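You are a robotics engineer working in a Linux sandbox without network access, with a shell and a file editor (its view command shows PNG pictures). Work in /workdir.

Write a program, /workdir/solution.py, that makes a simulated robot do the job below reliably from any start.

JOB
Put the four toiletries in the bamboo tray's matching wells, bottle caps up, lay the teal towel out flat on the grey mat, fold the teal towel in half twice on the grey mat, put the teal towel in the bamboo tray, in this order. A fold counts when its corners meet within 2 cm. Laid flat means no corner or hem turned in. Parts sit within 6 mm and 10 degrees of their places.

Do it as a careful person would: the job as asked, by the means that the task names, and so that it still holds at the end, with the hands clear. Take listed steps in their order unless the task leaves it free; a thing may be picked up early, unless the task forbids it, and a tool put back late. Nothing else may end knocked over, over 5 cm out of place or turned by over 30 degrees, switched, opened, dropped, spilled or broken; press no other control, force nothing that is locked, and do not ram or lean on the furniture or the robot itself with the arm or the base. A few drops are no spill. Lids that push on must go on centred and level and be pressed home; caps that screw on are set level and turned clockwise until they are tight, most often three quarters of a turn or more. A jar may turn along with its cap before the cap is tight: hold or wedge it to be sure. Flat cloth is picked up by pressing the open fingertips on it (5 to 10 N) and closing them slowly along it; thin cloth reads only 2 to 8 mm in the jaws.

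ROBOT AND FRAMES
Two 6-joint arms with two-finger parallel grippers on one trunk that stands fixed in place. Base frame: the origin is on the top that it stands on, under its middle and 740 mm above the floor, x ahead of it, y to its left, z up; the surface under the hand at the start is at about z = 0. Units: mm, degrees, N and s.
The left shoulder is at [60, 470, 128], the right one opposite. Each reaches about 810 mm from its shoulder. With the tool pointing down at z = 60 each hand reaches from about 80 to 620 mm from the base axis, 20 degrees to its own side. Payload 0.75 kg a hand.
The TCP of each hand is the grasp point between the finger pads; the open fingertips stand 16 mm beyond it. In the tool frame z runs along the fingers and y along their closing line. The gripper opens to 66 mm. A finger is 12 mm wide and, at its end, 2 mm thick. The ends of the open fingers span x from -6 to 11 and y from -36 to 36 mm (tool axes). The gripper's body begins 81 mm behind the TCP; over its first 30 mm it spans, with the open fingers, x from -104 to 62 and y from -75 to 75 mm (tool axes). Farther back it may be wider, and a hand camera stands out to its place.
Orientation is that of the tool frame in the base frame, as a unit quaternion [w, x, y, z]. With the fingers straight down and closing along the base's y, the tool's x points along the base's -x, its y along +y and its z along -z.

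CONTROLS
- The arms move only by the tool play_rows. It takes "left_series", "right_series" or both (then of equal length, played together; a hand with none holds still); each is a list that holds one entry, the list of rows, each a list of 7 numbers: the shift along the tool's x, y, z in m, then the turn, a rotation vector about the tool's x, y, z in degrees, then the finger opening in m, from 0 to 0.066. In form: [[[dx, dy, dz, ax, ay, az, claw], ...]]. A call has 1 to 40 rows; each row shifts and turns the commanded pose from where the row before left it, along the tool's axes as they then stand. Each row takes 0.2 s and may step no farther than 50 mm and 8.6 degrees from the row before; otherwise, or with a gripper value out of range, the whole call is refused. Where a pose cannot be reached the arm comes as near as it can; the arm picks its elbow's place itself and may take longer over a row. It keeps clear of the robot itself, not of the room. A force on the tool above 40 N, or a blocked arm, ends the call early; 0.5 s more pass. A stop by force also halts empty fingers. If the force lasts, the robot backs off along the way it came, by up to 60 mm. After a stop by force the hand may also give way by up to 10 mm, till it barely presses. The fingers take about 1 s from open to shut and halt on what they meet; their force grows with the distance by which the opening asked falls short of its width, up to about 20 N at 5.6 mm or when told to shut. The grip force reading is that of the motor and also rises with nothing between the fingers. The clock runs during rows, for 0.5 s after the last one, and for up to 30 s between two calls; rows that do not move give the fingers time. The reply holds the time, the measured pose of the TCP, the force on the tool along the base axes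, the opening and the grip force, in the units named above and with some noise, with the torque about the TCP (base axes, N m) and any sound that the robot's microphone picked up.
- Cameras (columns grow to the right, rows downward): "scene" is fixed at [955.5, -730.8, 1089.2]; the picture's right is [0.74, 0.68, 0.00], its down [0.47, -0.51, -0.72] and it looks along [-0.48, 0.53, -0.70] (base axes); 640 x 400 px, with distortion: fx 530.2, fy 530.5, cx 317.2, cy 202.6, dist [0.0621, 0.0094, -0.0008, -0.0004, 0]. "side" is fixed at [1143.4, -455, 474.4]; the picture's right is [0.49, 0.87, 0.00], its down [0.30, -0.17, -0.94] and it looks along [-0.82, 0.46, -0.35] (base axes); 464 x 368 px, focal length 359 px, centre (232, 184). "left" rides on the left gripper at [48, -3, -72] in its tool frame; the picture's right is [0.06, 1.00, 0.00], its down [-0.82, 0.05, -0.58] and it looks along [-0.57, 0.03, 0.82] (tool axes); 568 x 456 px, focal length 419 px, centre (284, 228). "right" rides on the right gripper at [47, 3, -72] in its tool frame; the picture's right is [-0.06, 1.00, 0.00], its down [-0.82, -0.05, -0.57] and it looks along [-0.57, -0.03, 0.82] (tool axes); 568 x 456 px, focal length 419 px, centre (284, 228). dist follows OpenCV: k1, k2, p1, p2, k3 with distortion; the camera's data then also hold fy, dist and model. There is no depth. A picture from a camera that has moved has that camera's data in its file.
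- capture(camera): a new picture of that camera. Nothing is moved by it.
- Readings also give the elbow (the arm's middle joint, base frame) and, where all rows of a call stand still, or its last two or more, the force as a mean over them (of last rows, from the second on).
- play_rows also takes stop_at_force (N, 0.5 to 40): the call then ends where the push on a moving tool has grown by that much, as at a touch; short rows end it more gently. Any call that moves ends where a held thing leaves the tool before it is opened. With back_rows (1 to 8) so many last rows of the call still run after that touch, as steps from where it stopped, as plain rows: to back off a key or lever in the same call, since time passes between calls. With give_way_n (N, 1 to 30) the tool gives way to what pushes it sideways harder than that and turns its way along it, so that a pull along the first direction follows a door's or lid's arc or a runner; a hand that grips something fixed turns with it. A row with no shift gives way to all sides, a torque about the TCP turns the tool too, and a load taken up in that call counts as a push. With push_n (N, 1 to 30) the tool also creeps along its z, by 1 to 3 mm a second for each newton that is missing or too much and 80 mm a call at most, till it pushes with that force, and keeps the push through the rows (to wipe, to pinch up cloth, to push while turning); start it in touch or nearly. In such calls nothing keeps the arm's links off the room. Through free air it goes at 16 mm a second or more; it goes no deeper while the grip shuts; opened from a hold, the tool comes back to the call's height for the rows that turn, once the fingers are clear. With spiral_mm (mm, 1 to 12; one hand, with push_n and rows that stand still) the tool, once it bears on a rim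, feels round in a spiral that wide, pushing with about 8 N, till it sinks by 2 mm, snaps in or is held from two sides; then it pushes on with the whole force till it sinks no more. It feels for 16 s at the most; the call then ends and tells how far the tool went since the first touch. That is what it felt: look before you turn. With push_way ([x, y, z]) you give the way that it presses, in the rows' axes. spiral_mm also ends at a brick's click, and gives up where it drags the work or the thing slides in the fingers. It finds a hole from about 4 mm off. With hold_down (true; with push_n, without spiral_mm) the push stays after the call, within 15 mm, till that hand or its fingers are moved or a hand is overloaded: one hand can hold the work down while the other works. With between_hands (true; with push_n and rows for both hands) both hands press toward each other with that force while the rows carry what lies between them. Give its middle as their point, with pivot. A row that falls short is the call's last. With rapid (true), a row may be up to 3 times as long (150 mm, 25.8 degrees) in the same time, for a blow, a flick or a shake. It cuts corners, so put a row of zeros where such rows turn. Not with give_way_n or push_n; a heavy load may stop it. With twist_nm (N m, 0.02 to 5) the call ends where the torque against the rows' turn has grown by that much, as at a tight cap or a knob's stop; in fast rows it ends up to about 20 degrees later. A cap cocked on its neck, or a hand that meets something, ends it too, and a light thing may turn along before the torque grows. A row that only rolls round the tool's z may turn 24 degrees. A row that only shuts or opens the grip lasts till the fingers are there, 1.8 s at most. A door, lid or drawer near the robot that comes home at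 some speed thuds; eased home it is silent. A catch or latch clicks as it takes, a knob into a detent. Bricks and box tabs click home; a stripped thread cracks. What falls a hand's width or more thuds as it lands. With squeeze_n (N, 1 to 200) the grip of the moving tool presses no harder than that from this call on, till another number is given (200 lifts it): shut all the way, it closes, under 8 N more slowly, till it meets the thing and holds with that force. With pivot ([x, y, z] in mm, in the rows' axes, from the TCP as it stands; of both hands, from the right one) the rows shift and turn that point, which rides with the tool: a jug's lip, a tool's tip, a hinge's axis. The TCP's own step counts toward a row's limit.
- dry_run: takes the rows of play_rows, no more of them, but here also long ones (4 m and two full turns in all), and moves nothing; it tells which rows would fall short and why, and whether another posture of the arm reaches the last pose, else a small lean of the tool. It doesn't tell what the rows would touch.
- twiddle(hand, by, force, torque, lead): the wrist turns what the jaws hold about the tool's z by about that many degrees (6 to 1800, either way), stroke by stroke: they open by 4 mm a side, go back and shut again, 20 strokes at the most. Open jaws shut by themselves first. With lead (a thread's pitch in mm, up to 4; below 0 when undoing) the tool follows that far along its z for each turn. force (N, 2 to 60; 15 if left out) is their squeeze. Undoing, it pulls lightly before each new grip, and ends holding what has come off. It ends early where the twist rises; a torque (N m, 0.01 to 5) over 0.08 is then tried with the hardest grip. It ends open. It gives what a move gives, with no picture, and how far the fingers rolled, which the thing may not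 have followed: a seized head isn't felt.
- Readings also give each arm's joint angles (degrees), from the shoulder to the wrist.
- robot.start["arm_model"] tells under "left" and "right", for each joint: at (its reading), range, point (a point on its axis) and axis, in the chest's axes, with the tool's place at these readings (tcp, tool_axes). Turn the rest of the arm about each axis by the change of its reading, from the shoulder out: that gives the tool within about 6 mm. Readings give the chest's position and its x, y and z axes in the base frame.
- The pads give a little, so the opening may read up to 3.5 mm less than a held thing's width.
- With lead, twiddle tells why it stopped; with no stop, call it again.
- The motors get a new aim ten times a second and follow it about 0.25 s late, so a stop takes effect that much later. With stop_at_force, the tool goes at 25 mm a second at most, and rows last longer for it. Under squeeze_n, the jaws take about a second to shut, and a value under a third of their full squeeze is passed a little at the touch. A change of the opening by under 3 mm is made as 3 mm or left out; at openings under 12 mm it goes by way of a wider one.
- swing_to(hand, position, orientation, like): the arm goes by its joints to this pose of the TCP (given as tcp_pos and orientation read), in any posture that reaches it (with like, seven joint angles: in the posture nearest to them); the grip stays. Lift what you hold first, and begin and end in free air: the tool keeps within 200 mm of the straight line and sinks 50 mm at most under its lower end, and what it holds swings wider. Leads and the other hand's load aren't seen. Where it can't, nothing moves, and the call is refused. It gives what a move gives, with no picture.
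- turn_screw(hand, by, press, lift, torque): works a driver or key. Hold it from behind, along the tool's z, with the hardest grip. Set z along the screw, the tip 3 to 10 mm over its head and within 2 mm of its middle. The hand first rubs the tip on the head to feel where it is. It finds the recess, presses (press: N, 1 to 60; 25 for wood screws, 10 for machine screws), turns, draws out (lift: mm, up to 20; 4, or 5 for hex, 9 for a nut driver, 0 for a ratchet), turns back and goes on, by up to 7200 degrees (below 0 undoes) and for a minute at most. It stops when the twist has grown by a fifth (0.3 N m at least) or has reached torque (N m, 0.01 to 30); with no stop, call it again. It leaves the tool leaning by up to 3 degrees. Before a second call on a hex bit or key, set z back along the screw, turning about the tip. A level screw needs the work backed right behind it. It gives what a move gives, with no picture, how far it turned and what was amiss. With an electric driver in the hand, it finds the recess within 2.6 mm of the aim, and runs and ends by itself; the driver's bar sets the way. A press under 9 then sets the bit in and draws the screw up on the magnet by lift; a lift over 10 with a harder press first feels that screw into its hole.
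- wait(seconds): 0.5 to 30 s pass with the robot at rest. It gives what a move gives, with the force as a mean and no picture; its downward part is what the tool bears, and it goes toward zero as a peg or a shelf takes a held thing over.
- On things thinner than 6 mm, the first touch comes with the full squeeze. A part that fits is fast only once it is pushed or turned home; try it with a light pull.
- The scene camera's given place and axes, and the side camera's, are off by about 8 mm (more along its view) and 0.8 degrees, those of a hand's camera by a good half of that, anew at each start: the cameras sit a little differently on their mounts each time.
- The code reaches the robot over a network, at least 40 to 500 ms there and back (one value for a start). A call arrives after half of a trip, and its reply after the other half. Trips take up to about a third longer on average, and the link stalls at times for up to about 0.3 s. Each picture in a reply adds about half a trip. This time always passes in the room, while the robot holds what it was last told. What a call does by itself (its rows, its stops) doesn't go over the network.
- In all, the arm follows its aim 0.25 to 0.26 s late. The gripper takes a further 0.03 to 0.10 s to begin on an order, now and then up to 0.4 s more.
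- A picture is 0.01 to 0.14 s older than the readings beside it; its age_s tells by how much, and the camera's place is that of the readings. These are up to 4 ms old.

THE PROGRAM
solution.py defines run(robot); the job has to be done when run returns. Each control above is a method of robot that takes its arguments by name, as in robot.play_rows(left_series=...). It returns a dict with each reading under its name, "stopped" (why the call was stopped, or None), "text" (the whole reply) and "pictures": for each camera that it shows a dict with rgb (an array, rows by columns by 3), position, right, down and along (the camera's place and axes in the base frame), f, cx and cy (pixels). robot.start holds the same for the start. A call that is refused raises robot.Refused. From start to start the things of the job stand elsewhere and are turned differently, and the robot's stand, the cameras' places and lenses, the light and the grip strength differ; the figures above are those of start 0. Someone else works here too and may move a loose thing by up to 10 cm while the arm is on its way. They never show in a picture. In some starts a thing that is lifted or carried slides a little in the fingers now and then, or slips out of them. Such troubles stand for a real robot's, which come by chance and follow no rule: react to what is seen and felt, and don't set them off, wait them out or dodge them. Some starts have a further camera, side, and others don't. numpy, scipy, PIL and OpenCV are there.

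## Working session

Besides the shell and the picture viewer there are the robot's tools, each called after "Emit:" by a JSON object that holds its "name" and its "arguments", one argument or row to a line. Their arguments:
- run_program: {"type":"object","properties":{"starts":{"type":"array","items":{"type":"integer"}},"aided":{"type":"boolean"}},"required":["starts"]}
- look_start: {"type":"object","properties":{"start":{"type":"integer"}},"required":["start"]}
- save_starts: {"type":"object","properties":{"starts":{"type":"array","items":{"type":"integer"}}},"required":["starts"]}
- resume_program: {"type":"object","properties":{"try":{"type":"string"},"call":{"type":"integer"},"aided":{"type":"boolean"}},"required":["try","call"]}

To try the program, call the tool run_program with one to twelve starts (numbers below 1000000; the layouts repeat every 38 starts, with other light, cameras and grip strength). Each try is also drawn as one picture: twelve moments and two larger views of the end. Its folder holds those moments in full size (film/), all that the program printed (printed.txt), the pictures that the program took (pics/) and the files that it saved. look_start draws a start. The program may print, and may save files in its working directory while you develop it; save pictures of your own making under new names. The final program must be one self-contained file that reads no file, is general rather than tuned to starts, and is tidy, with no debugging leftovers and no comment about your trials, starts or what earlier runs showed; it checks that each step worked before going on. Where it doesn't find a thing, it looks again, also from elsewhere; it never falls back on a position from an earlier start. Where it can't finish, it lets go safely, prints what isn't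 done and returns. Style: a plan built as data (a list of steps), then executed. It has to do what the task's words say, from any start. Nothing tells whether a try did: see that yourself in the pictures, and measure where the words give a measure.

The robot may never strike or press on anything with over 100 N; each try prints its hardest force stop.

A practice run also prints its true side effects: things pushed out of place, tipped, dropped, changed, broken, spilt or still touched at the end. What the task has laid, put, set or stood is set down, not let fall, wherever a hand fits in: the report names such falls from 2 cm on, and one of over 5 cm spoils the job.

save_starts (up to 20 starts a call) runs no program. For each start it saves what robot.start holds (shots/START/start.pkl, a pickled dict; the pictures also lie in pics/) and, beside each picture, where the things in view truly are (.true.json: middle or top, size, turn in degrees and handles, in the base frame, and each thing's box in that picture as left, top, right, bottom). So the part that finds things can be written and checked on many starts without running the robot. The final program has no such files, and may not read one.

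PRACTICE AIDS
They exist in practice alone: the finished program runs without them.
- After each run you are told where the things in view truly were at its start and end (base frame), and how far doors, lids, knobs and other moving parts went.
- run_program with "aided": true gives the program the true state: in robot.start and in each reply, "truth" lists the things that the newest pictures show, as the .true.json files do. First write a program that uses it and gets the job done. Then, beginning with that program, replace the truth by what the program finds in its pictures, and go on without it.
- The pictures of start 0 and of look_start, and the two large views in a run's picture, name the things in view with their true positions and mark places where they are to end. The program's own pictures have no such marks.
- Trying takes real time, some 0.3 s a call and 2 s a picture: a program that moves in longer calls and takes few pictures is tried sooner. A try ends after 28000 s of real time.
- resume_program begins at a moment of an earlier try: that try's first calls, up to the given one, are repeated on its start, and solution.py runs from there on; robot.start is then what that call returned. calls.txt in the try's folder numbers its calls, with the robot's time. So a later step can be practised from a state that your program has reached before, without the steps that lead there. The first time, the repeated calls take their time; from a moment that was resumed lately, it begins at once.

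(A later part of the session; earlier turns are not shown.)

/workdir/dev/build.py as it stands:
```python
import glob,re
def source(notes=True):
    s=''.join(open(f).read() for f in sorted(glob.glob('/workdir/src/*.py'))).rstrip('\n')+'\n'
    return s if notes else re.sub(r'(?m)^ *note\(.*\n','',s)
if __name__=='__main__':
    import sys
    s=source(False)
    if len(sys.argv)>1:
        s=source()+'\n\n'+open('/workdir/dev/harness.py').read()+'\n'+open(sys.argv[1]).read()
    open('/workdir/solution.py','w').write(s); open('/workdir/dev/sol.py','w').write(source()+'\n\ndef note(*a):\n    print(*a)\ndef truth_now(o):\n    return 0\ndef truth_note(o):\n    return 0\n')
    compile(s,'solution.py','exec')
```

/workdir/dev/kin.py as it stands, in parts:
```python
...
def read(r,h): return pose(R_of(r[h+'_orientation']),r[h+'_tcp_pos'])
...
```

View /workdir/view/b.png

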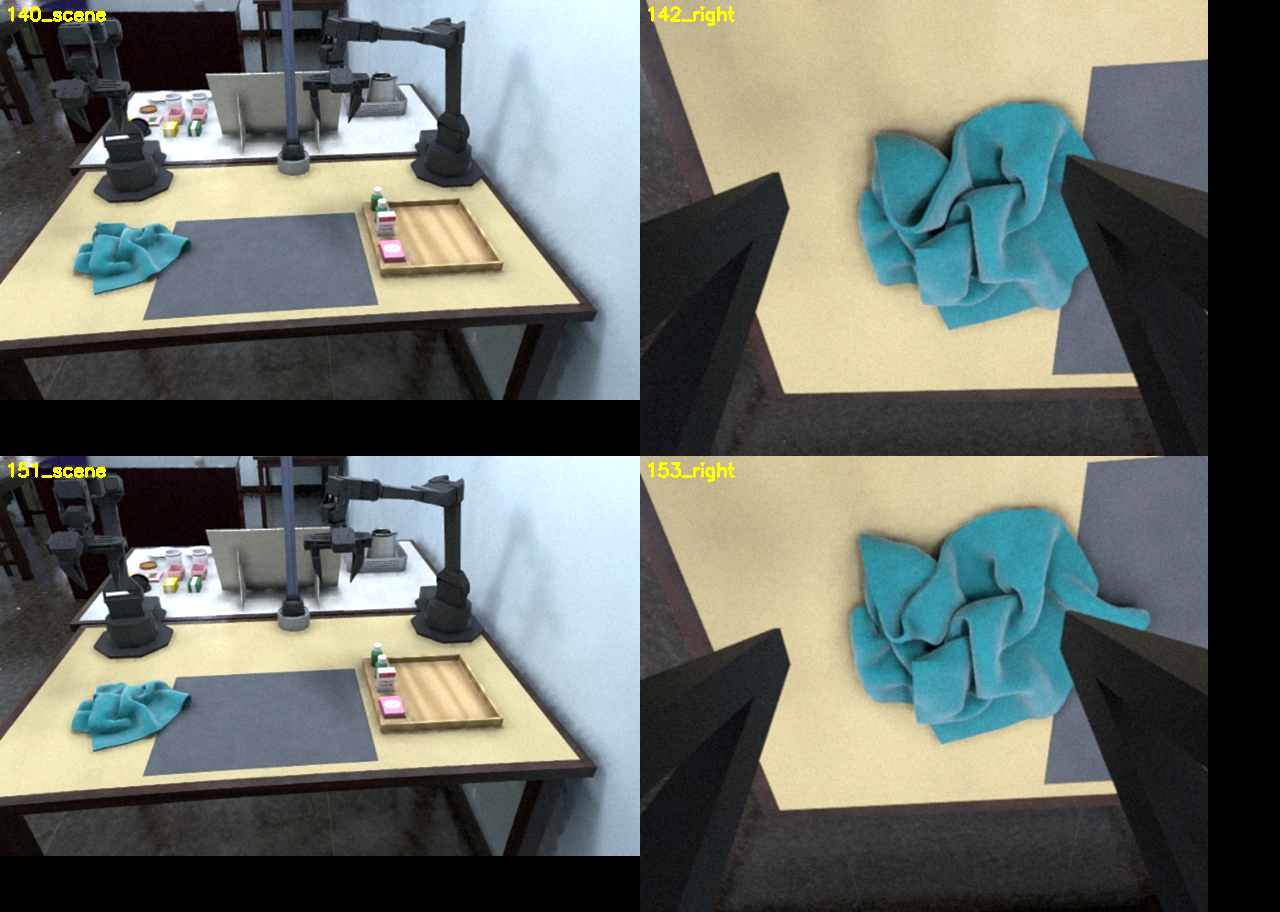

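```bash
cd /workdir; python3 dev/build.py; python3 dev/lint.py; grep -n "note(\|truth\|SPY\|dbg" solution.py; awk 'length>150' solution.py | wc -l; python3 - <<'EOF'
s=open('/workdir/solution.py').read(); print(s.count('\n\n\n\n'), len(s.splitlines()))
EOF
diff <(cat sol_v2.py) solution.py; timeout 500 python3 dev/fake.py runs/029_start24 runs/029_start2 | grep -v "pinch\|MOVE"
```

```text
undefined set()
2089 lines
0
0 2088
7c7
< from dataclasses import dataclass
---
> from dataclasses import dataclass, replace
279a280
>         self.colour_gains = {camera: np.ones(3, np.float32) for camera in ("scene", *HANDS)}
394c395
<     """A picture without lens distortion, its colour measures and the way to its camera's true pose."""
---
>     """A picture without lens distortion and colour cast, its colour measures and the way to its camera's true pose."""
402c403
<         rgb = np.asarray(picture["rgb"], np.float32)
---
>         rgb = np.asarray(picture["rgb"], np.float32) * rig.colour_gains[camera]
542a544
> MAT_COLOUR = np.array([67.5, 74.3, 83.2])
612d613
<         self.views = [scene]
613a615,618
>         for view in (scene, *map(self.rig.look, HANDS)):
>             self.balance(view)
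>         scene = self.rig.look("scene")
>         self.views = [scene]
624a630,638
>     def balance(self, view):
>         """Sets a camera's gains so that the mat has its own colour and is not too dark, if the view shows enough of it."""
>         x, y = np.meshgrid(*(np.arange(35 - half, half - 35, 5) for half in MAT_SIZE / 2))
>         pixels = view.project(carry(self.mat, np.stack([x, y, 0 * x], axis=-1)))
>         bare = view.inside(pixels) & view.at(~view.fingers & (view.red > -0.4) & (view.light > 30), pixels)
>         if bare.sum() > 150:
>             colour = np.median(view.at(view.rgb, pixels[bare]), axis=0)
>             self.rig.colour_gains[view.camera] *= MAT_COLOUR / colour * max(1, colour.mean() / MAT_COLOUR.mean())
> 
737a752
> CAP_HEIGHT, CAP_WIDTH = 71.0, 19.2
762a778,782
>     @property
>     def ground(self):
>         """The height of its lowest point."""
>         return min(carry(self.pose, points)[:, 2].min() for points, _ in self.kind.parts)
> 
765,766c785
<         lowest = min(carry(self.pose, points)[:, 2].min() for points, _ in self.kind.parts)
<         return Thing(self.kind, shifted(self.pose, UP * (level - lowest)))
---
>         return Thing(self.kind, shifted(self.pose, UP * (level - self.ground)))
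787a807,827
>     def handles(self, second):
>         """Where to grip it: the fingertips' place, their yaw and its width there. The second handles are a box's other sides or a bottle's cap."""
>         kind, axes = self.kind, self.pose[:3, :3]
>         if self.upright:
>             point, yaws = carry(self.pose, UP * kind.grip_height), heading(axes[:, 0]) + np.array(kind.grip_yaws)
>         else:
>             longest = axes[:, np.argmax(length(axes[:2].T) * kind.size)]
>             point, yaws = self.middle + 8 * axes[:, 2] * (kind is not SOAP), heading(longest) + np.array([0, 180])
>             point[2] = max(point[2] - 8, self.ground + 5)
>         if second and kind.round:
>             return [(carry(self.pose, UP * CAP_HEIGHT) - 6 * UP, yaw, CAP_WIDTH) for yaw in yaws if not self.upright]
>         return [(point, yaw, self.width(pointing(yaw))) for yaw in yaws + 90 * second]
> 
>     def tilted(self, tool, tilt, opening):
>         """A tool's pose turned round the thing, so that one finger stands lower, and drawn back from the ground as far as the hold allows."""
>         tip = (tool @ TIP)[:3, 3]
>         rotation, pivot = turn(tilt * np.cross(tool[:3, 1], UP)), at_height(tip, self.middle[2])
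>         tool = pose(rotation, pivot - rotation @ pivot) @ tool
>         needed = (self.ground + 1.5 - carry(tool, hand_points(opening))[:, 2].min()) / rotation[2, 2]
>         return shifted(tool, rotation[:, 2] * max(0, min(needed, pivot[2] - tip[2] - 3.5)))
> 
992a1033,1036
> LEAST_HOLD = 13.0
> # Manners of grasping: whether by a thing's second handles, the tilt of the closing line, and the room that each finger is given.
> PLAIN = [(False, 0, FINGER_ROOM)]
> AWKWARD = list(itertools.product((False, True), (0, -12, 12, -21, 21, -29, 29, -38, 38), (7.0, 4.0)))
997c1041
<     """A way to move a thing: the tool's pose in the thing's frame, and the thing's goal in the tray's frame."""
---
>     """A way to move a thing: the tool's pose in the thing's frame as it closes and as it holds, and the thing's goal in the tray's frame."""
998a1043
>     approach: np.ndarray
999a1045
>     width: float
1133,1153c1179,1199
<     def grasps(self, thing, leans):
<         """The grasps with a level closing line that the hand can take on a thing without touching anything else."""
<         kind, axes = thing.kind, thing.pose[:3, :3]
<         if thing.upright:
<             point, yaws = carry(thing.pose, UP * kind.grip_height), heading(axes[:, 0]) + np.array(kind.grip_yaws)
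<         else:
<             longest = axes[:, np.argmax(length(axes[:2].T) * kind.size)]
<             point, yaws = thing.middle + 8 * axes[:, 2] * (kind is not SOAP), heading(longest) + np.array([0, 180])
<             point[2] = max(point[2] - 8, carry(thing.pose, thing.outline())[:, 2].min() + 5)
<         for yaw, lean in itertools.product(yaws, leans):
<             wanted = pose(pointing(yaw, lean), point + UP * abs(lean) / 12 * (not thing.upright)) @ inverse(TIP)
<             try:
<                 tool = self.arm.leant((wanted @ TIP)[:3, 3], wanted[:3, :3], most=8)
<             except Failed:
<                 continue
<             opening = min(OPEN, thing.width(wanted) + 2 * FINGER_ROOM)
<             room = clearance(carry(tool, hand_points(opening)), self.others(thing), self.survey.tray)
<             if room > 1:
<                 cost = (-3 * min(room, 18) + 0.5 * abs(lean) + 2 * length(turn_of(tool[:3, :3].T @ wanted[:3, :3]))
<                         + 0.05 * abs(np.degrees(self.arm.solve(tool)[5] - self.arm.joints[5])) + 0.8 * (thing.width(wanted) - min(kind.size[:2])))
<                 yield Transfer(thing, inverse(thing.pose) @ wanted, opening, cost), room
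---
>     def grasps(self, thing, leans, manners=PLAIN):
>         """The grasps that the hand can take on a thing without touching or enclosing anything else."""
>         most_tilt = 0 if thing.middle[2] - thing.ground > 25 else 40 if thing.kind.round else 12
>         for second, tilt, finger_room in manners:
>             for (point, yaw, width), lean in itertools.product(thing.handles(second), leans):
>                 level = pose(pointing(yaw, lean), point + UP * abs(lean) / 12 * (not thing.upright)) @ inverse(TIP)
>                 opening = min(OPEN, width + 2 * finger_room)
>                 if abs(tilt) > most_tilt or opening < width + 3:
>                     continue
>                 wanted = thing.tilted(level, tilt, opening) if tilt else level
>                 try:
>                     tool = self.arm.leant((wanted @ TIP)[:3, 3], wanted[:3, :3], most=8)
>                 except Failed:
>                     continue
>                 between = TIP[:3, 3] + np.linspace([0, -opening / 2, 0], [0, opening / 2, 0], 20)
>                 room, inside = (clearance(carry(tool, points), self.others(thing), self.survey.tray) for points in (hand_points(opening), between))
>                 if room > 1 and inside > 0:
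>                     cost = (-3 * min(room, 18) + 0.5 * (abs(lean) + abs(tilt)) + 2 * length(turn_of(tool[:3, :3].T @ wanted[:3, :3]))
>                             + 0.05 * abs(np.degrees(self.arm.solve(tool)[5] - self.arm.joints[5])) + 0.8 * abs(width - min(thing.kind.size[:2]))
>                             + 2 * (width + 2 * FINGER_ROOM - opening))
>                     yield Transfer(thing, inverse(thing.pose) @ wanted, inverse(thing.pose) @ level, width, opening, cost), room
1170c1216
<                     yield Transfer(thing, transfer.grasp, transfer.opening, transfer.cost + cost, goal, well)
---
>                     yield replace(transfer, cost=transfer.cost + cost, goal=goal, well=well)
1191,1196c1237,1248
<     def moved_aside(self, thing):
<         for transfer, _ in self.grasps(thing, (0, -12, 12, -24, 24)):
<             for option in self.with_goals(transfer, self.spare_goals(thing, thing.pose[:3, :3])):
<                 placed = Thing(thing.kind, self.survey.tray @ option.goal)
<                 option.cost += 60 * abs(unit(at_height(placed.middle - self.arm.shoulder, 0)) @ placed.pose[:3, 2])
<                 yield option
---
>     def moved_aside(self, thing, leans=(0, -12, 12, -24, 24), manners=PLAIN):
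>         transfers = sorted((transfer for transfer, _ in self.grasps(thing, leans, manners)), key=lambda transfer: transfer.cost)[:12]
>         goals = [goal for goal in self.spare_goals(thing, thing.pose[:3, :3])
>                  if transfers and (thing.upright or any(self.stood_up(Thing(thing.kind, self.survey.tray @ goal))))]
>         for option in (option for transfer in transfers for option in self.with_goals(transfer, goals)):
>             placed = Thing(thing.kind, self.survey.tray @ option.goal)
>             option.cost += 60 * abs(unit(at_height(placed.middle - self.arm.shoulder, 0)) @ placed.pose[:3, 2])
>             yield option
> 
>     def worked_free(self, thing):
>         """Transfers for a thing that lies close to the tray, to the wall or to the end of the arm's reach."""
>         return self.moved_aside(thing, (0, -12, 12, -24, 24, -36, 36), AWKWARD)
1200c1252
<         for ways in (self.into_well, self.stood_up, self.moved_aside):
---
>         for ways in (self.into_well, self.stood_up, self.moved_aside, self.worked_free):
1209c1261
<         wanted = transfer.thing.pose @ transfer.grasp
---
>         wanted = transfer.thing.pose @ transfer.approach
1226,1227c1278,1281
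<         self.move([above, arm.raised(tool, top + 18)], speed=120, openings={"left": transfer.opening})
<         self.move(arm.raised(tool, (tool @ TIP)[2, 3] + 8), speed=55)
---
>         tip, line = (tool @ TIP)[:3, 3], (thing.pose @ transfer.approach)[:3, 1]
>         rise = (UP - line[2] * line) / (1 - line[2] ** 2)  # the fingers come down square to their closing line
>         self.move([above, arm.leant(tip + (top + 18 - tip[2]) * rise, tool[:3, :3])], speed=120, openings={"left": transfer.opening})
>         self.move(arm.leant(tip + 8 * rise, tool[:3, :3]), speed=55)
1230c1284
<         if not min(thing.kind.size) - 4.5 < arm.gap < thing.width(thing.pose @ transfer.grasp) + (1.5 if thing.upright else 6):
---
>         if not min(transfer.width, *thing.kind.size) - 4.5 < arm.gap < thing.width(thing.pose @ transfer.approach) + 1.5:
1241c1295
<         if self.arm.gap < min(kind.size) - 6:
---
>         if self.arm.gap < LEAST_HOLD:
1261a1316,1323
>     def lower(self, thing, held):
>         """Brings the held thing straight down as far as there is room."""
>         tool = self.arm.pose
>         points = carry(tool, np.r_[hand_points(self.arm.gap), carry(held, thing.outline())])
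>         drop = next(drop for drop in itertools.count(0, 2) if clearance(points - UP * drop, self.others(thing), self.survey.tray) < 6)
>         if drop:
>             self.move(self.arm.raised(tool, (tool @ TIP)[2, 3] - drop), speed=40)
> 
1307c1369
<             spare = Transfer(thing, inverse(held), transfer.opening, 0)
---
>             spare = replace(transfer, approach=inverse(held), grasp=inverse(held))
1328c1390,1396
<         (self.set_aside if transfer.well is None else self.set_in)(transfer, self.pick(transfer))
---
>         held = self.pick(transfer)
>         try:
>             (self.set_aside if transfer.well is None else self.set_in)(transfer, held)
>         except Failed:
>             if self.arm.opening == 0 and self.arm.gap > LEAST_HOLD:
>                 self.lower(transfer.thing, held)
>             raise
runs/029_start24 436.1730632310462 -80.86739616465657
  ok draw 1.3 room 153
  ok diag 1.5 room 50
  ok spread 1.3 room 31
  ok spread2 0.6 room 18
  ok fold1 0.3 room 6
  ok fold2 0.3 room 91
  ok pack 0.5 room 12
  ok strip left 0.1 room 146
  ok strip right 0.1 room 233
  ok fetch 2.1 room 23
runs/029_start2 379.46145554641174 -28.32623154776473
  ok draw 1.1 room 147
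  ok diag 1.5 room 62
  ok spread 1.2 room 57
  ok spread2 0.6 room 17
  ok fold1 0.3 room 6
  ok fold2 0.3 room 130
  ok pack 0.5 room 10
  ok strip left 0.1 room 146
  ok strip right 0.1 room 193
  ok fetch 1.9 room 23
```

```bash
cd /workdir; cp solution.py sol_v3.py; rm -rf src_v3; cp -r src src_v3
```

```text
(no output)
```

Emit:
{"name": "run_program", "arguments": {
  "starts": [1009,1042,1050,1051,1052,1053,1054,1055,1056,1057,1058,1059]
}}

```text
start 1009: the program ran to its end; ended at 664 s after 356 calls; force stops 0; side effects: none; picture: runs/046_start1009/film.png
truly, at the start (base frame, mm): boxed soap middle [604.0, 229.0, 11.0], turned 127.0 degrees; toothpaste carton middle [572.0, 313.0, 38.0], turned 72.0 degrees; little shampoo bottle middle [508.0, 560.0, 39.0], turned -158.0 degrees; little shampoo bottle middle [599.0, 508.0, 39.0], turned 91.0 degrees; teal towel middle [459.0, -411.0, 21.0], its own corners [[496.0, -436.0, 3.0], [427.0, -521.0, 13.0], [416.0, -291.0, 3.0], [595.0, -363.0, 3.0]], 31% lying open; grey mat top [435.0, -30.0, 0.0], turned 90.0 degrees; bamboo tray top [388.0, 391.0, 6.0], turned 90.0 degrees; bamboo tray middle [388.0, 360.0, 12.0], turned 90.0 degrees
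truly, at the end (base frame, mm): boxed soap middle [471.0, 259.0, 27.0], turned 90.0 degrees; toothpaste carton middle [398.0, 259.0, 44.0], turned 90.0 degrees; little shampoo bottle middle [343.0, 258.0, 45.0], turned 128.0 degrees; little shampoo bottle middle [287.0, 259.0, 45.0], turned 82.0 degrees; teal towel middle [389.0, 395.0, 22.0], its own corners [[301.0, 323.0, 14.0], [296.0, 323.0, 9.0], [299.0, 316.0, 25.0], [301.0, 317.0, 20.0]], 25% lying open; grey mat top [435.0, -30.0, 0.0], turned 90.0 degrees; bamboo tray top [388.0, 391.0, 6.0], turned 90.0 degrees; bamboo tray middle [388.0, 360.0, 12.0], turned 90.0 degrees
done: find the mat and the tray
put the toiletries in their wells: the fingers did not close on the soap
done: put the toiletries in their wells
done: lay the towel out flat on the mat
done: fold the towel in half
done: fold the towel in half again
done: put the towel in the tray
done: leave the toiletries in their wells
the job is done

start 1042: the program ran to its end; ended at 489 s after 297 calls; force stops 0; side effects: none; picture: runs/046_start1042/film.png
truly, at the start (base frame, mm): boxed soap middle [571.0, 288.0, 11.0], turned -166.0 degrees; toothpaste carton middle [597.0, 462.0, 38.0], turned -74.0 degrees; little shampoo bottle middle [620.0, 177.0, 39.0], turned 121.0 degrees; little shampoo bottle middle [561.0, 383.0, 39.0], turned 68.0 degrees; teal towel middle [479.0, -379.0, 20.0], its own corners [[504.0, -406.0, 3.0], [422.0, -474.0, 7.0], [441.0, -225.0, 3.0], [621.0, -367.0, 3.0]], 32% lying open; grey mat top [435.0, -30.0, 0.0], turned 90.0 degrees; bamboo tray top [388.0, 391.0, 6.0], turned 90.0 degrees; bamboo tray middle [388.0, 360.0, 12.0], turned 90.0 degrees
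truly, at the end (base frame, mm): boxed soap middle [473.0, 258.0, 27.0], turned 90.0 degrees; toothpaste carton middle [397.0, 259.0, 44.0], turned -89.0 degrees; little shampoo bottle middle [344.0, 259.0, 45.0], turned 136.0 degrees; little shampoo bottle middle [288.0, 258.0, 45.0], turned 23.0 degrees; teal towel middle [387.0, 396.0, 21.0], its own corners [[290.0, 320.0, 9.0], [283.0, 327.0, 12.0], [295.0, 324.0, 22.0], [295.0, 328.0, 31.0]], 25% lying open; grey mat top [435.0, -30.0, 0.0], turned 90.0 degrees; bamboo tray top [388.0, 391.0, 6.0], turned 90.0 degrees; bamboo tray middle [388.0, 360.0, 12.0], turned 90.0 degrees
done: find the mat and the tray
done: put the toiletries in their wells
lay the towel out flat on the mat: the fingers hold more than one layer
done: lay the towel out flat on the mat
done: fold the towel in half
done: fold the towel in half again
done: put the towel in the tray
done: leave the toiletries in their wells
the job is done

start 1050: the program ran to its end; ended at 602 s after 350 calls; force stops 0; side effects: none; picture: runs/046_start1050/film.png
truly, at the start (base frame, mm): boxed soap middle [587.0, 204.0, 11.0], turned 164.0 degrees; toothpaste carton middle [429.0, 537.0, 38.0], turned 144.0 degrees; little shampoo bottle middle [560.0, 432.0, 39.0], turned -12.0 degrees; little shampoo bottle middle [576.0, 332.0, 39.0], turned -89.0 degrees; teal towel middle [399.0, -403.0, 20.0], its own corners [[427.0, -431.0, 3.0], [360.0, -513.0, 16.0], [344.0, -287.0, 3.0], [534.0, -332.0, 5.0]], 33% lying open; grey mat top [435.0, -80.0, 0.0], turned 90.0 degrees; bamboo tray top [388.0, 341.0, 6.0], turned 90.0 degrees; bamboo tray middle [388.0, 310.0, 12.0], turned 90.0 degrees
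truly, at the end (base frame, mm): boxed soap middle [472.0, 208.0, 27.0], turned 90.0 degrees; toothpaste carton middle [397.0, 210.0, 44.0], turned 90.0 degrees; little shampoo bottle middle [345.0, 209.0, 45.0], turned -42.0 degrees; little shampoo bottle middle [286.0, 208.0, 45.0], turned -104.0 degrees; teal towel middle [385.0, 345.0, 21.0], its own corners [[286.0, 275.0, 9.0], [282.0, 274.0, 14.0], [283.0, 278.0, 20.0], [295.0, 277.0, 31.0]], 25% lying open; grey mat top [435.0, -80.0, 0.0], turned 90.0 degrees; bamboo tray top [388.0, 341.0, 6.0], turned 90.0 degrees; bamboo tray middle [388.0, 310.0, 12.0], turned 90.0 degrees
done: find the mat and the tray
put the toiletries in their wells: the fingers did not close on the soap
done: put the toiletries in their wells
done: lay the towel out flat on the mat
done: fold the towel in half
done: fold the towel in half again
done: put the towel in the tray
done: leave the toiletries in their wells
the job is done

start 1051: the program ran to its end; ended at 1036 s after 511 calls; force stops 0; side effects: none; picture: runs/046_start1051/film.png
truly, at the start (base frame, mm): boxed soap middle [565.0, 237.0, 11.0], turned -5.0 degrees; toothpaste carton middle [458.0, 536.0, 38.0], turned -37.0 degrees; little shampoo bottle middle [628.0, 216.0, 39.0], turned 138.0 degrees; little shampoo bottle middle [588.0, 384.0, 39.0], turned -22.0 degrees; teal towel middle [443.0, -355.0, 21.0], its own corners [[472.0, -383.0, 3.0], [405.0, -462.0, 11.0], [388.0, -227.0, 3.0], [566.0, -297.0, 3.0]], 32% lying open; grey mat top [435.0, -80.0, 0.0], turned 90.0 degrees; bamboo tray top [388.0, 341.0, 6.0], turned 90.0 degrees; bamboo tray middle [388.0, 310.0, 12.0], turned 90.0 degrees
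truly, at the end (base frame, mm): boxed soap middle [470.0, 209.0, 27.0], turned -90.0 degrees; toothpaste carton middle [398.0, 209.0, 44.0], turned -90.0 degrees; little shampoo bottle middle [343.0, 208.0, 45.0], turned 17.0 degrees; little shampoo bottle middle [287.0, 209.0, 45.0], turned -23.0 degrees; teal towel middle [387.0, 343.0, 21.0], its own corners [[290.0, 272.0, 9.0], [290.0, 272.0, 15.0], [290.0, 277.0, 20.0], [299.0, 266.0, 31.0]], 25% lying open; grey mat top [435.0, -80.0, 0.0], turned 90.0 degrees; bamboo tray top [388.0, 341.0, 6.0], turned 90.0 degrees; bamboo tray middle [388.0, 310.0, 12.0], turned 90.0 degrees
done: find the mat and the tray
done: put the toiletries in their wells
done: lay the towel out flat on the mat
to do again: lay the towel out flat on the mat
done: lay the towel out flat on the mat
to do again: lay the towel out flat on the mat
done: lay the towel out flat on the mat
done: fold the towel in half
done: fold the towel in half again
done: put the towel in the tray
done: leave the toiletries in their wells
the job is done

start 1052: the program ran to its end; ended at 814 s after 361 calls; force stops 0; side effects: none; picture: runs/046_start1052/film.png
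truly, at the start (base frame, mm): boxed soap middle [586.0, 168.0, 11.0], turned 39.0 degrees; toothpaste carton middle [616.0, 270.0, 38.0], turned 162.0 degrees; little shampoo bottle middle [606.0, 477.0, 39.0], turned -22.0 degrees; little shampoo bottle middle [582.0, 338.0, 39.0], turned -127.0 degrees; teal towel middle [385.0, -356.0, 20.0], its own corners [[407.0, -393.0, 3.0], [303.0, -448.0, 21.0], [357.0, -215.0, 3.0], [516.0, -336.0, 3.0]], 33% lying open; grey mat top [435.0, -80.0, 0.0], turned 90.0 degrees; bamboo tray top [388.0, 341.0, 6.0], turned 90.0 degrees; bamboo tray middle [388.0, 310.0, 12.0], turned 90.0 degrees
truly, at the end (base frame, mm): boxed soap middle [472.0, 209.0, 27.0], turned 90.0 degrees; toothpaste carton middle [397.0, 209.0, 44.0], turned 90.0 degrees; little shampoo bottle middle [344.0, 208.0, 45.0], turned -22.0 degrees; little shampoo bottle middle [288.0, 209.0, 45.0], turned -156.0 degrees; teal towel middle [391.0, 344.0, 20.0], its own corners [[290.0, 281.0, 26.0], [283.0, 291.0, 16.0], [288.0, 282.0, 14.0], [292.0, 284.0, 9.0]], 26% lying open; grey mat top [435.0, -80.0, 0.0], turned 90.0 degrees; bamboo tray top [388.0, 341.0, 6.0], turned 90.0 degrees; bamboo tray middle [388.0, 310.0, 12.0], turned 90.0 degrees
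done: find the mat and the tray
done: put the toiletries in their wells
done: lay the towel out flat on the mat
done: fold the towel in half
done: fold the towel in half again
done: put the towel in the tray
done: leave the toiletries in their wells
the job is done

start 1053: the program ran to its end; ended at 532 s after 318 calls; force stops 0; side effects: none; picture: runs/046_start1053/film.png
truly, at the start (base frame, mm): boxed soap middle [599.0, 287.0, 11.0], turned -82.0 degrees; toothpaste carton middle [595.0, 409.0, 38.0], turned -36.0 degrees; little shampoo bottle middle [569.0, 500.0, 39.0], turned 177.0 degrees; little shampoo bottle middle [469.0, 628.0, 39.0], turned 161.0 degrees; teal towel middle [444.0, -298.0, 21.0], its own corners [[475.0, -319.0, 3.0], [413.0, -407.0, 14.0], [385.0, -176.0, 3.0], [578.0, -245.0, 3.0]], 31% lying open; grey mat top [435.0, 20.0, 0.0], turned 90.0 degrees; bamboo tray top [388.0, 441.0, 6.0], turned 90.0 degrees; bamboo tray middle [388.0, 410.0, 12.0], turned 90.0 degrees
truly, at the end (base frame, mm): boxed soap middle [472.0, 308.0, 27.0], turned -90.0 degrees; toothpaste carton middle [396.0, 308.0, 44.0], turned -89.0 degrees; little shampoo bottle middle [287.0, 309.0, 45.0], turned 146.0 degrees; little shampoo bottle middle [343.0, 309.0, 45.0], turned 65.0 degrees; teal towel middle [392.0, 443.0, 20.0], its own corners [[293.0, 377.0, 9.0], [291.0, 377.0, 14.0], [291.0, 374.0, 20.0], [294.0, 373.0, 29.0]], 25% lying open; grey mat top [435.0, 20.0, 0.0], turned 90.0 degrees; bamboo tray top [388.0, 441.0, 6.0], turned 90.0 degrees; bamboo tray middle [388.0, 410.0, 12.0], turned 90.0 degrees
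done: find the mat and the tray
put the toiletries in their wells: stopped in row 6 (left hand): the held thing left the tool; the commanded pose is now the measured one
done: put the toiletries in their wells
done: lay the towel out flat on the mat
done: fold the towel in half
done: fold the towel in half again
done: put the towel in the tray
done: leave the toiletries in their wells
the job is done

start 1054: the program ran to its end; ended at 552 s after 318 calls; force stops 0; side effects: none; picture: runs/046_start1054/film.png
truly, at the start (base frame, mm): boxed soap middle [530.0, 335.0, 11.0], turned -65.0 degrees; toothpaste carton middle [530.0, 629.0, 38.0], turned -156.0 degrees; little shampoo bottle middle [511.0, 517.0, 39.0], turned -173.0 degrees; little shampoo bottle middle [534.0, 441.0, 39.0], turned 144.0 degrees; teal towel middle [340.0, -344.0, 20.0], its own corners [[363.0, -382.0, 3.0], [259.0, -434.0, 17.0], [322.0, -210.0, 4.0], [477.0, -329.0, 3.0]], 33% lying open; grey mat top [385.0, 20.0, 0.0], turned 90.0 degrees; bamboo tray top [338.0, 441.0, 6.0], turned 90.0 degrees; bamboo tray middle [338.0, 410.0, 12.0], turned 90.0 degrees
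truly, at the end (base frame, mm): boxed soap middle [423.0, 311.0, 27.0], turned -90.0 degrees; toothpaste carton middle [346.0, 309.0, 44.0], turned 90.0 degrees; little shampoo bottle middle [293.0, 308.0, 45.0], turned 142.0 degrees; little shampoo bottle middle [236.0, 308.0, 45.0], turned 69.0 degrees; teal towel middle [336.0, 443.0, 21.0], its own corners [[235.0, 374.0, 9.0], [232.0, 377.0, 13.0], [239.0, 381.0, 23.0], [246.0, 375.0, 32.0]], 24% lying open; grey mat top [385.0, 20.0, 0.0], turned 90.0 degrees; bamboo tray top [338.0, 441.0, 6.0], turned 90.0 degrees; bamboo tray middle [338.0, 410.0, 12.0], turned 90.0 degrees
done: find the mat and the tray
done: put the toiletries in their wells
lay the towel out flat on the mat: the fingers hold more than one layer
done: lay the towel out flat on the mat
done: fold the towel in half
done: fold the towel in half again
done: put the towel in the tray
done: leave the toiletries in their wells
the job is done

start 1055: the program ran to its end; ended at 592 s after 341 calls; force stops 0; side effects: none; picture: runs/046_start1055/film.png
truly, at the start (base frame, mm): boxed soap middle [571.0, 202.0, 11.0], turned -173.0 degrees; toothpaste carton middle [576.0, 279.0, 38.0], turned 122.0 degrees; little shampoo bottle middle [482.0, 505.0, 39.0], turned 121.0 degrees; little shampoo bottle middle [579.0, 471.0, 39.0], turned 105.0 degrees; teal towel middle [456.0, -472.0, 20.0], its own corners [[483.0, -505.0, 3.0], [415.0, -578.0, 7.0], [401.0, -345.0, 3.0], [601.0, -418.0, 3.0]], 35% lying open; grey mat top [435.0, -80.0, 0.0], turned 90.0 degrees; bamboo tray top [388.0, 341.0, 6.0], turned 90.0 degrees; bamboo tray middle [388.0, 310.0, 12.0], turned 90.0 degrees
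truly, at the end (base frame, mm): boxed soap middle [472.0, 209.0, 27.0], turned 90.0 degrees; toothpaste carton middle [396.0, 210.0, 44.0], turned 90.0 degrees; little shampoo bottle middle [342.0, 209.0, 45.0], turned 29.0 degrees; little shampoo bottle middle [285.0, 208.0, 45.0], turned 91.0 degrees; teal towel middle [389.0, 343.0, 21.0], its own corners [[291.0, 276.0, 9.0], [285.0, 277.0, 14.0], [293.0, 275.0, 22.0], [294.0, 277.0, 30.0]], 25% lying open; grey mat top [435.0, -80.0, 0.0], turned 90.0 degrees; bamboo tray top [388.0, 341.0, 6.0], turned 90.0 degrees; bamboo tray middle [388.0, 310.0, 12.0], turned 90.0 degrees
done: find the mat and the tray
done: put the toiletries in their wells
done: lay the towel out flat on the mat
done: fold the towel in half
done: fold the towel in half again
done: put the towel in the tray
done: leave the toiletries in their wells
the job is done

start 1056: the program ran to its end; ended at 503 s after 268 calls; force stops 0; side effects: none; picture: runs/046_start1056/film.png
truly, at the start (base frame, mm): boxed soap middle [568.0, 205.0, 11.0], turned 176.0 degrees; toothpaste carton middle [603.0, 295.0, 38.0], turned 137.0 degrees; little shampoo bottle middle [549.0, 518.0, 39.0], turned -135.0 degrees; little shampoo bottle middle [604.0, 379.0, 39.0], turned -76.0 degrees; teal towel middle [461.0, -388.0, 20.0], its own corners [[486.0, -422.0, 3.0], [404.0, -488.0, 12.0], [427.0, -250.0, 3.0], [596.0, -361.0, 3.0]], 32% lying open; grey mat top [435.0, -80.0, 0.0], turned 90.0 degrees; bamboo tray top [388.0, 341.0, 6.0], turned 90.0 degrees; bamboo tray middle [388.0, 310.0, 12.0], turned 90.0 degrees
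truly, at the end (base frame, mm): boxed soap middle [472.0, 208.0, 27.0], turned 90.0 degrees; toothpaste carton middle [396.0, 208.0, 44.0], turned 90.0 degrees; little shampoo bottle middle [343.0, 209.0, 45.0], turned 135.0 degrees; little shampoo bottle middle [287.0, 207.0, 45.0], turned -105.0 degrees; teal towel middle [387.0, 342.0, 21.0], its own corners [[293.0, 272.0, 9.0], [287.0, 271.0, 14.0], [294.0, 269.0, 22.0], [297.0, 266.0, 33.0]], 25% lying open; grey mat top [435.0, -80.0, 0.0], turned 90.0 degrees; bamboo tray top [388.0, 341.0, 6.0], turned 90.0 degrees; bamboo tray middle [388.0, 310.0, 12.0], turned 90.0 degrees
done: find the mat and the tray
done: put the toiletries in their wells
done: lay the towel out flat on the mat
done: fold the towel in half
done: fold the towel in half again
done: put the towel in the tray
done: leave the toiletries in their wells
the job is done

start 1057: the program ran to its end; ended at 719 s after 425 calls; force stops 0; side effects: none; picture: runs/046_start1057/film.png
truly, at the start (base frame, mm): boxed soap middle [532.0, 303.0, 11.0], turned -136.0 degrees; toothpaste carton middle [526.0, 558.0, 38.0], turned -31.0 degrees; little shampoo bottle middle [460.0, 597.0, 39.0], turned -82.0 degrees; little shampoo bottle middle [531.0, 381.0, 39.0], turned 8.0 degrees; teal towel middle [385.0, -242.0, 20.0], its own corners [[399.0, -282.0, 3.0], [299.0, -322.0, 13.0], [394.0, -112.0, 4.0], [536.0, -252.0, 3.0]], 34% lying open; grey mat top [385.0, 20.0, 0.0], turned 90.0 degrees; bamboo tray top [338.0, 441.0, 6.0], turned 90.0 degrees; bamboo tray middle [338.0, 410.0, 12.0], turned 90.0 degrees
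truly, at the end (base frame, mm): boxed soap middle [424.0, 308.0, 27.0], turned -90.0 degrees; toothpaste carton middle [346.0, 308.0, 44.0], turned -90.0 degrees; little shampoo bottle middle [293.0, 309.0, 45.0], turned -157.0 degrees; little shampoo bottle middle [237.0, 308.0, 45.0], turned -7.0 degrees; teal towel middle [338.0, 440.0, 20.0], its own corners [[239.0, 372.0, 20.0], [248.0, 369.0, 27.0], [240.0, 369.0, 9.0], [241.0, 369.0, 15.0]], 25% lying open; grey mat top [385.0, 20.0, 0.0], turned 90.0 degrees; bamboo tray top [338.0, 441.0, 6.0], turned 90.0 degrees; bamboo tray middle [338.0, 410.0, 12.0], turned 90.0 degrees
done: find the mat and the tray
done: put the toiletries in their wells
lay the towel out flat on the mat: the fingers hold more than one layer
done: lay the towel out flat on the mat
done: fold the towel in half
done: fold the towel in half again
done: put the towel in the tray
done: leave the toiletries in their wells
the job is done

start 1058: the program ran to its end; ended at 505 s after 298 calls; force stops 1, the hardest at 40 N; side effects: none; picture: runs/046_start1058/film.png
truly, at the start (base frame, mm): boxed soap middle [577.0, 331.0, 11.0], turned 141.0 degrees; toothpaste carton middle [631.0, 453.0, 38.0], turned 94.0 degrees; little shampoo bottle middle [583.0, 448.0, 39.0], turned 113.0 degrees; little shampoo bottle middle [575.0, 546.0, 39.0], turned 21.0 degrees; teal towel middle [427.0, -330.0, 20.0], its own corners [[438.0, -371.0, 3.0], [335.0, -399.0, 14.0], [450.0, -201.0, 3.0], [566.0, -355.0, 3.0]], 33% lying open; grey mat top [435.0, 20.0, 0.0], turned 90.0 degrees; bamboo tray top [388.0, 441.0, 6.0], turned 90.0 degrees; bamboo tray middle [388.0, 410.0, 12.0], turned 90.0 degrees
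truly, at the end (base frame, mm): boxed soap middle [471.0, 308.0, 27.0], turned 90.0 degrees; toothpaste carton middle [396.0, 309.0, 44.0], turned 90.0 degrees; little shampoo bottle middle [286.0, 307.0, 45.0], turned 83.0 degrees; little shampoo bottle middle [344.0, 308.0, 45.0], turned -24.0 degrees; teal towel middle [395.0, 446.0, 21.0], its own corners [[299.0, 379.0, 9.0], [299.0, 374.0, 14.0], [298.0, 377.0, 21.0], [299.0, 373.0, 31.0]], 25% lying open; grey mat top [435.0, 20.0, 0.0], turned 90.0 degrees; bamboo tray top [388.0, 441.0, 6.0], turned 90.0 degrees; bamboo tray middle [388.0, 410.0, 12.0], turned 90.0 degrees
done: find the mat and the tray
done: put the toiletries in their wells
lay the towel out flat on the mat: the fingers hold more than one layer
done: lay the towel out flat on the mat
done: fold the towel in half
done: fold the towel in half again
done: put the towel in the tray
done: leave the toiletries in their wells
the job is done

start 1059: the program ran to its end; ended at 773 s after 421 calls; force stops 0; side effects: none; picture: runs/046_start1059/film.png
truly, at the start (base frame, mm): boxed soap middle [495.0, 202.0, 11.0], turned -13.0 degrees; toothpaste carton middle [578.0, 601.0, 38.0], turned 80.0 degrees; little shampoo bottle middle [613.0, 275.0, 39.0], turned -55.0 degrees; little shampoo bottle middle [592.0, 530.0, 39.0], turned 107.0 degrees; teal towel middle [401.0, -327.0, 20.0], its own corners [[406.0, -362.0, 3.0], [298.0, -379.0, 10.0], [431.0, -193.0, 3.0], [532.0, -369.0, 3.0]], 33% lying open; grey mat top [435.0, 20.0, 0.0], turned 90.0 degrees; bamboo tray top [388.0, 441.0, 6.0], turned 90.0 degrees; bamboo tray middle [388.0, 410.0, 12.0], turned 90.0 degrees
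truly, at the end (base frame, mm): boxed soap middle [473.0, 308.0, 27.0], turned -90.0 degrees; toothpaste carton middle [397.0, 308.0, 44.0], turned 90.0 degrees; little shampoo bottle middle [287.0, 308.0, 45.0], turned -70.0 degrees; little shampoo bottle middle [345.0, 309.0, 45.0], turned 32.0 degrees; teal towel middle [393.0, 443.0, 21.0], its own corners [[291.0, 375.0, 18.0], [291.0, 381.0, 25.0], [296.0, 375.0, 9.0], [292.0, 380.0, 13.0]], 25% lying open; grey mat top [435.0, 20.0, 0.0], turned 90.0 degrees; bamboo tray top [388.0, 441.0, 6.0], turned 90.0 degrees; bamboo tray middle [388.0, 410.0, 12.0], turned 90.0 degrees
done: find the mat and the tray
done: put the toiletries in their wells
done: lay the towel out flat on the mat
done: fold the towel in half
done: fold the towel in half again
done: put the towel in the tray
done: leave the toiletries in their wells
the job is done
```

```bash
cd /workdir; cat dev/stages.py; python3 - <<'EOF'
import numpy as np
C={1009:[[301,323,14],[296,323,9],[299,316,25],[301,317,20]],1042:[[290,320,9],[283,327,12],[295,324,22],[295,328,31]],
1050:[[286,275,9],[282,274,14],[283,278,20],[295,277,31]],1051:[[290,272,9],[290,272,15],[290,277,20],[299,266,31]],
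1052:[[290,281,26],[283,291,16],[288,282,14],[292,284,9]],1053:[[293,377,9],[291,377,14],[291,374,20],[294,373,29]],
1054:[[235,374,9],[232,377,13],[239,381,23],[246,375,32]],1055:[[291,276,9],[285,277,14],[293,275,22],[294,277,30]],
1056:[[293,272,9],[287,271,14],[294,269,22],[297,266,33]],1057:[[239,372,20],[248,369,27],[240,369,9],[241,369,15]],
1058:[[299,379,9],[299,374,14],[298,377,21],[299,373,31]],1059:[[291,375,18],[291,381,25],[296,375,9],[292,380,13]]}
for n,c in C.items():
    c=np.array(c,float); d=np.linalg.norm(c[:,None,:2]-c[None,:,:2],axis=2); d3=np.linalg.norm(c[:,None]-c[None],axis=2); print(n,round(d.max(),1),round(d3.max(),1))
EOF
timeout 300 python3 dev/stages.py 046_start1009 046_start1042 046_start1050 046_start1051 046_start1052 046_start1053
```

```text
"""For unaided runs: the scene pictures of the looks before fold 1, before fold 2, before packing, and at the end."""
import sys,glob,json,re; sys.path.insert(0,'/workdir/dev')
from off import *
from PIL import Image
rows=[]
for run in sys.argv[1:]:
    F=sorted(glob.glob(run+'/pics/*_scene.png')); looks=[]
    for f in F:
        n=int(f.split('/')[-1][:3]); j=json.load(open(f[:-3]+'json'))
        looks.append((n,f,j))
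    hands={int(f.split('/')[-1][:3]):f for f in glob.glob(run+'/pics/*_left.png')}
    full=[l for l in looks if l[0]+1 in hands]
    pick=[full[k] for k in (-6,-5,-3,-1)]
    ims=[]
    for n,f,j in pick:
        im=np.array(Image.open(f).convert('RGB')).astype(float); r,g,b=np.moveaxis(im,2,0)
        m=ndimage.binary_opening(((g-r)/(im.mean(2)+10)>0.3)&(b>0.8*g),iterations=2); L,k=ndimage.label(m); big=np.argmax(np.bincount(L.ravel())[1:])+1
        c=np.argwhere(L==big); mid=(c.min(0)+c.max(0))/2; r=max(55,0.62*(c.max(0)-c.min(0))[1])
        p=cv2.getRectSubPix(np.clip(im*1.3,0,255).astype(np.uint8),(int(2*r),int(1.4*r)),(float(mid[1]),float(mid[0])))
        ims.append(label(cv2.resize(p,(240,168),interpolation=cv2.INTER_CUBIC),f"{run.split('start')[1]} {n}"))
    rows+=ims
save('/workdir/view/b.png',mont(rows,8))
1009 7.8 17.7
1042 12.4 23.9
1050 13.3 23.9
1051 14.2 24.5
1052 12.2 17.4
1053 5.0 20.4
1054 14.1 25.5
1055 9.0 21.2
1056 11.2 25.1
1057 9.5 19.7
1058 6.0 22.8
1059 7.8 17.8Traceback (most recent call last):
  File "/workdir/dev/stages.py", line 13, in <module>
    pick=[full[k] for k in (-6,-5,-3,-1)]
          ~~~~^^^
IndexError: list index out of range
```

View /workdir/view/b.png

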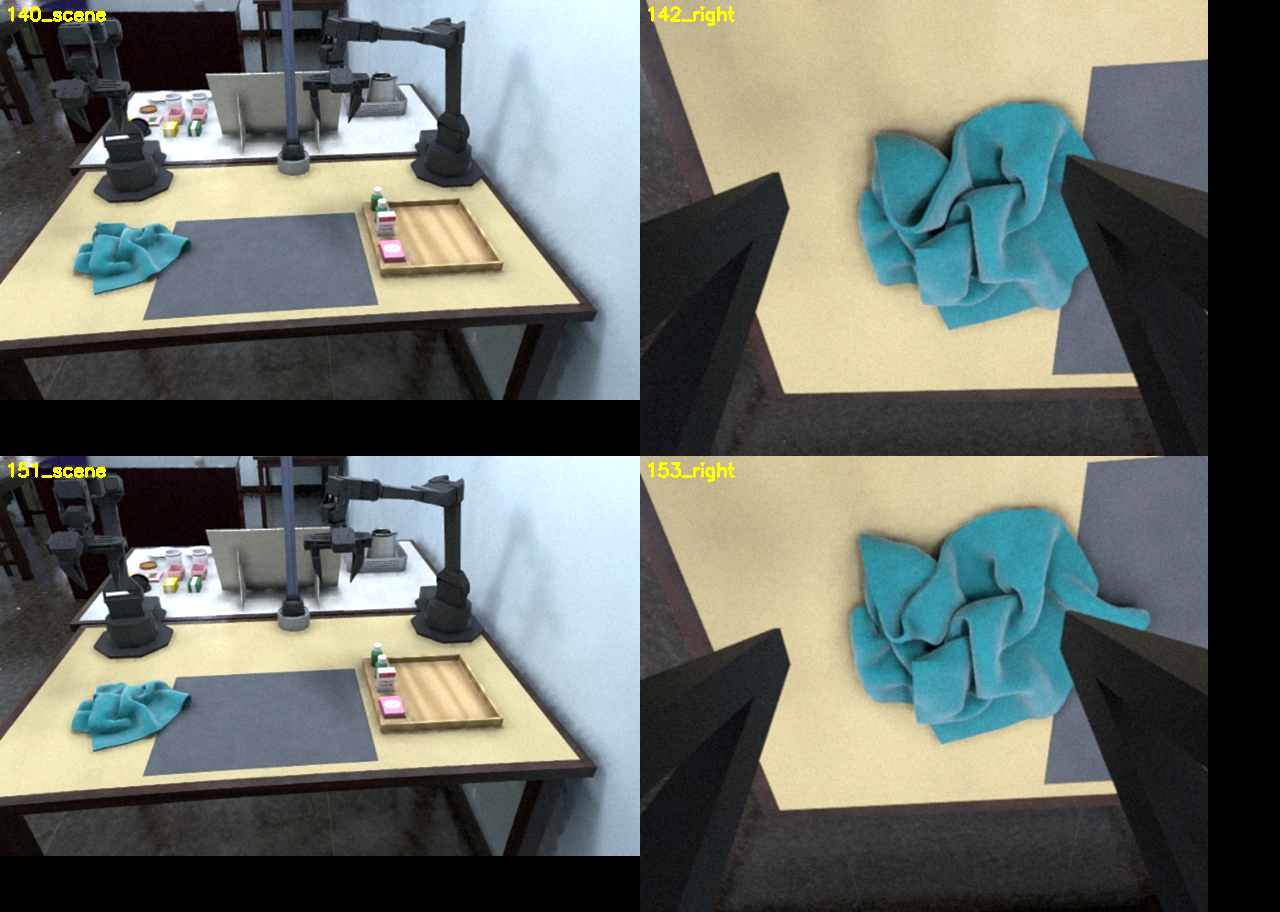

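```bash
cd /workdir; timeout 300 python3 dev/stages.py runs/046_start*
```

```text
(no output)
```

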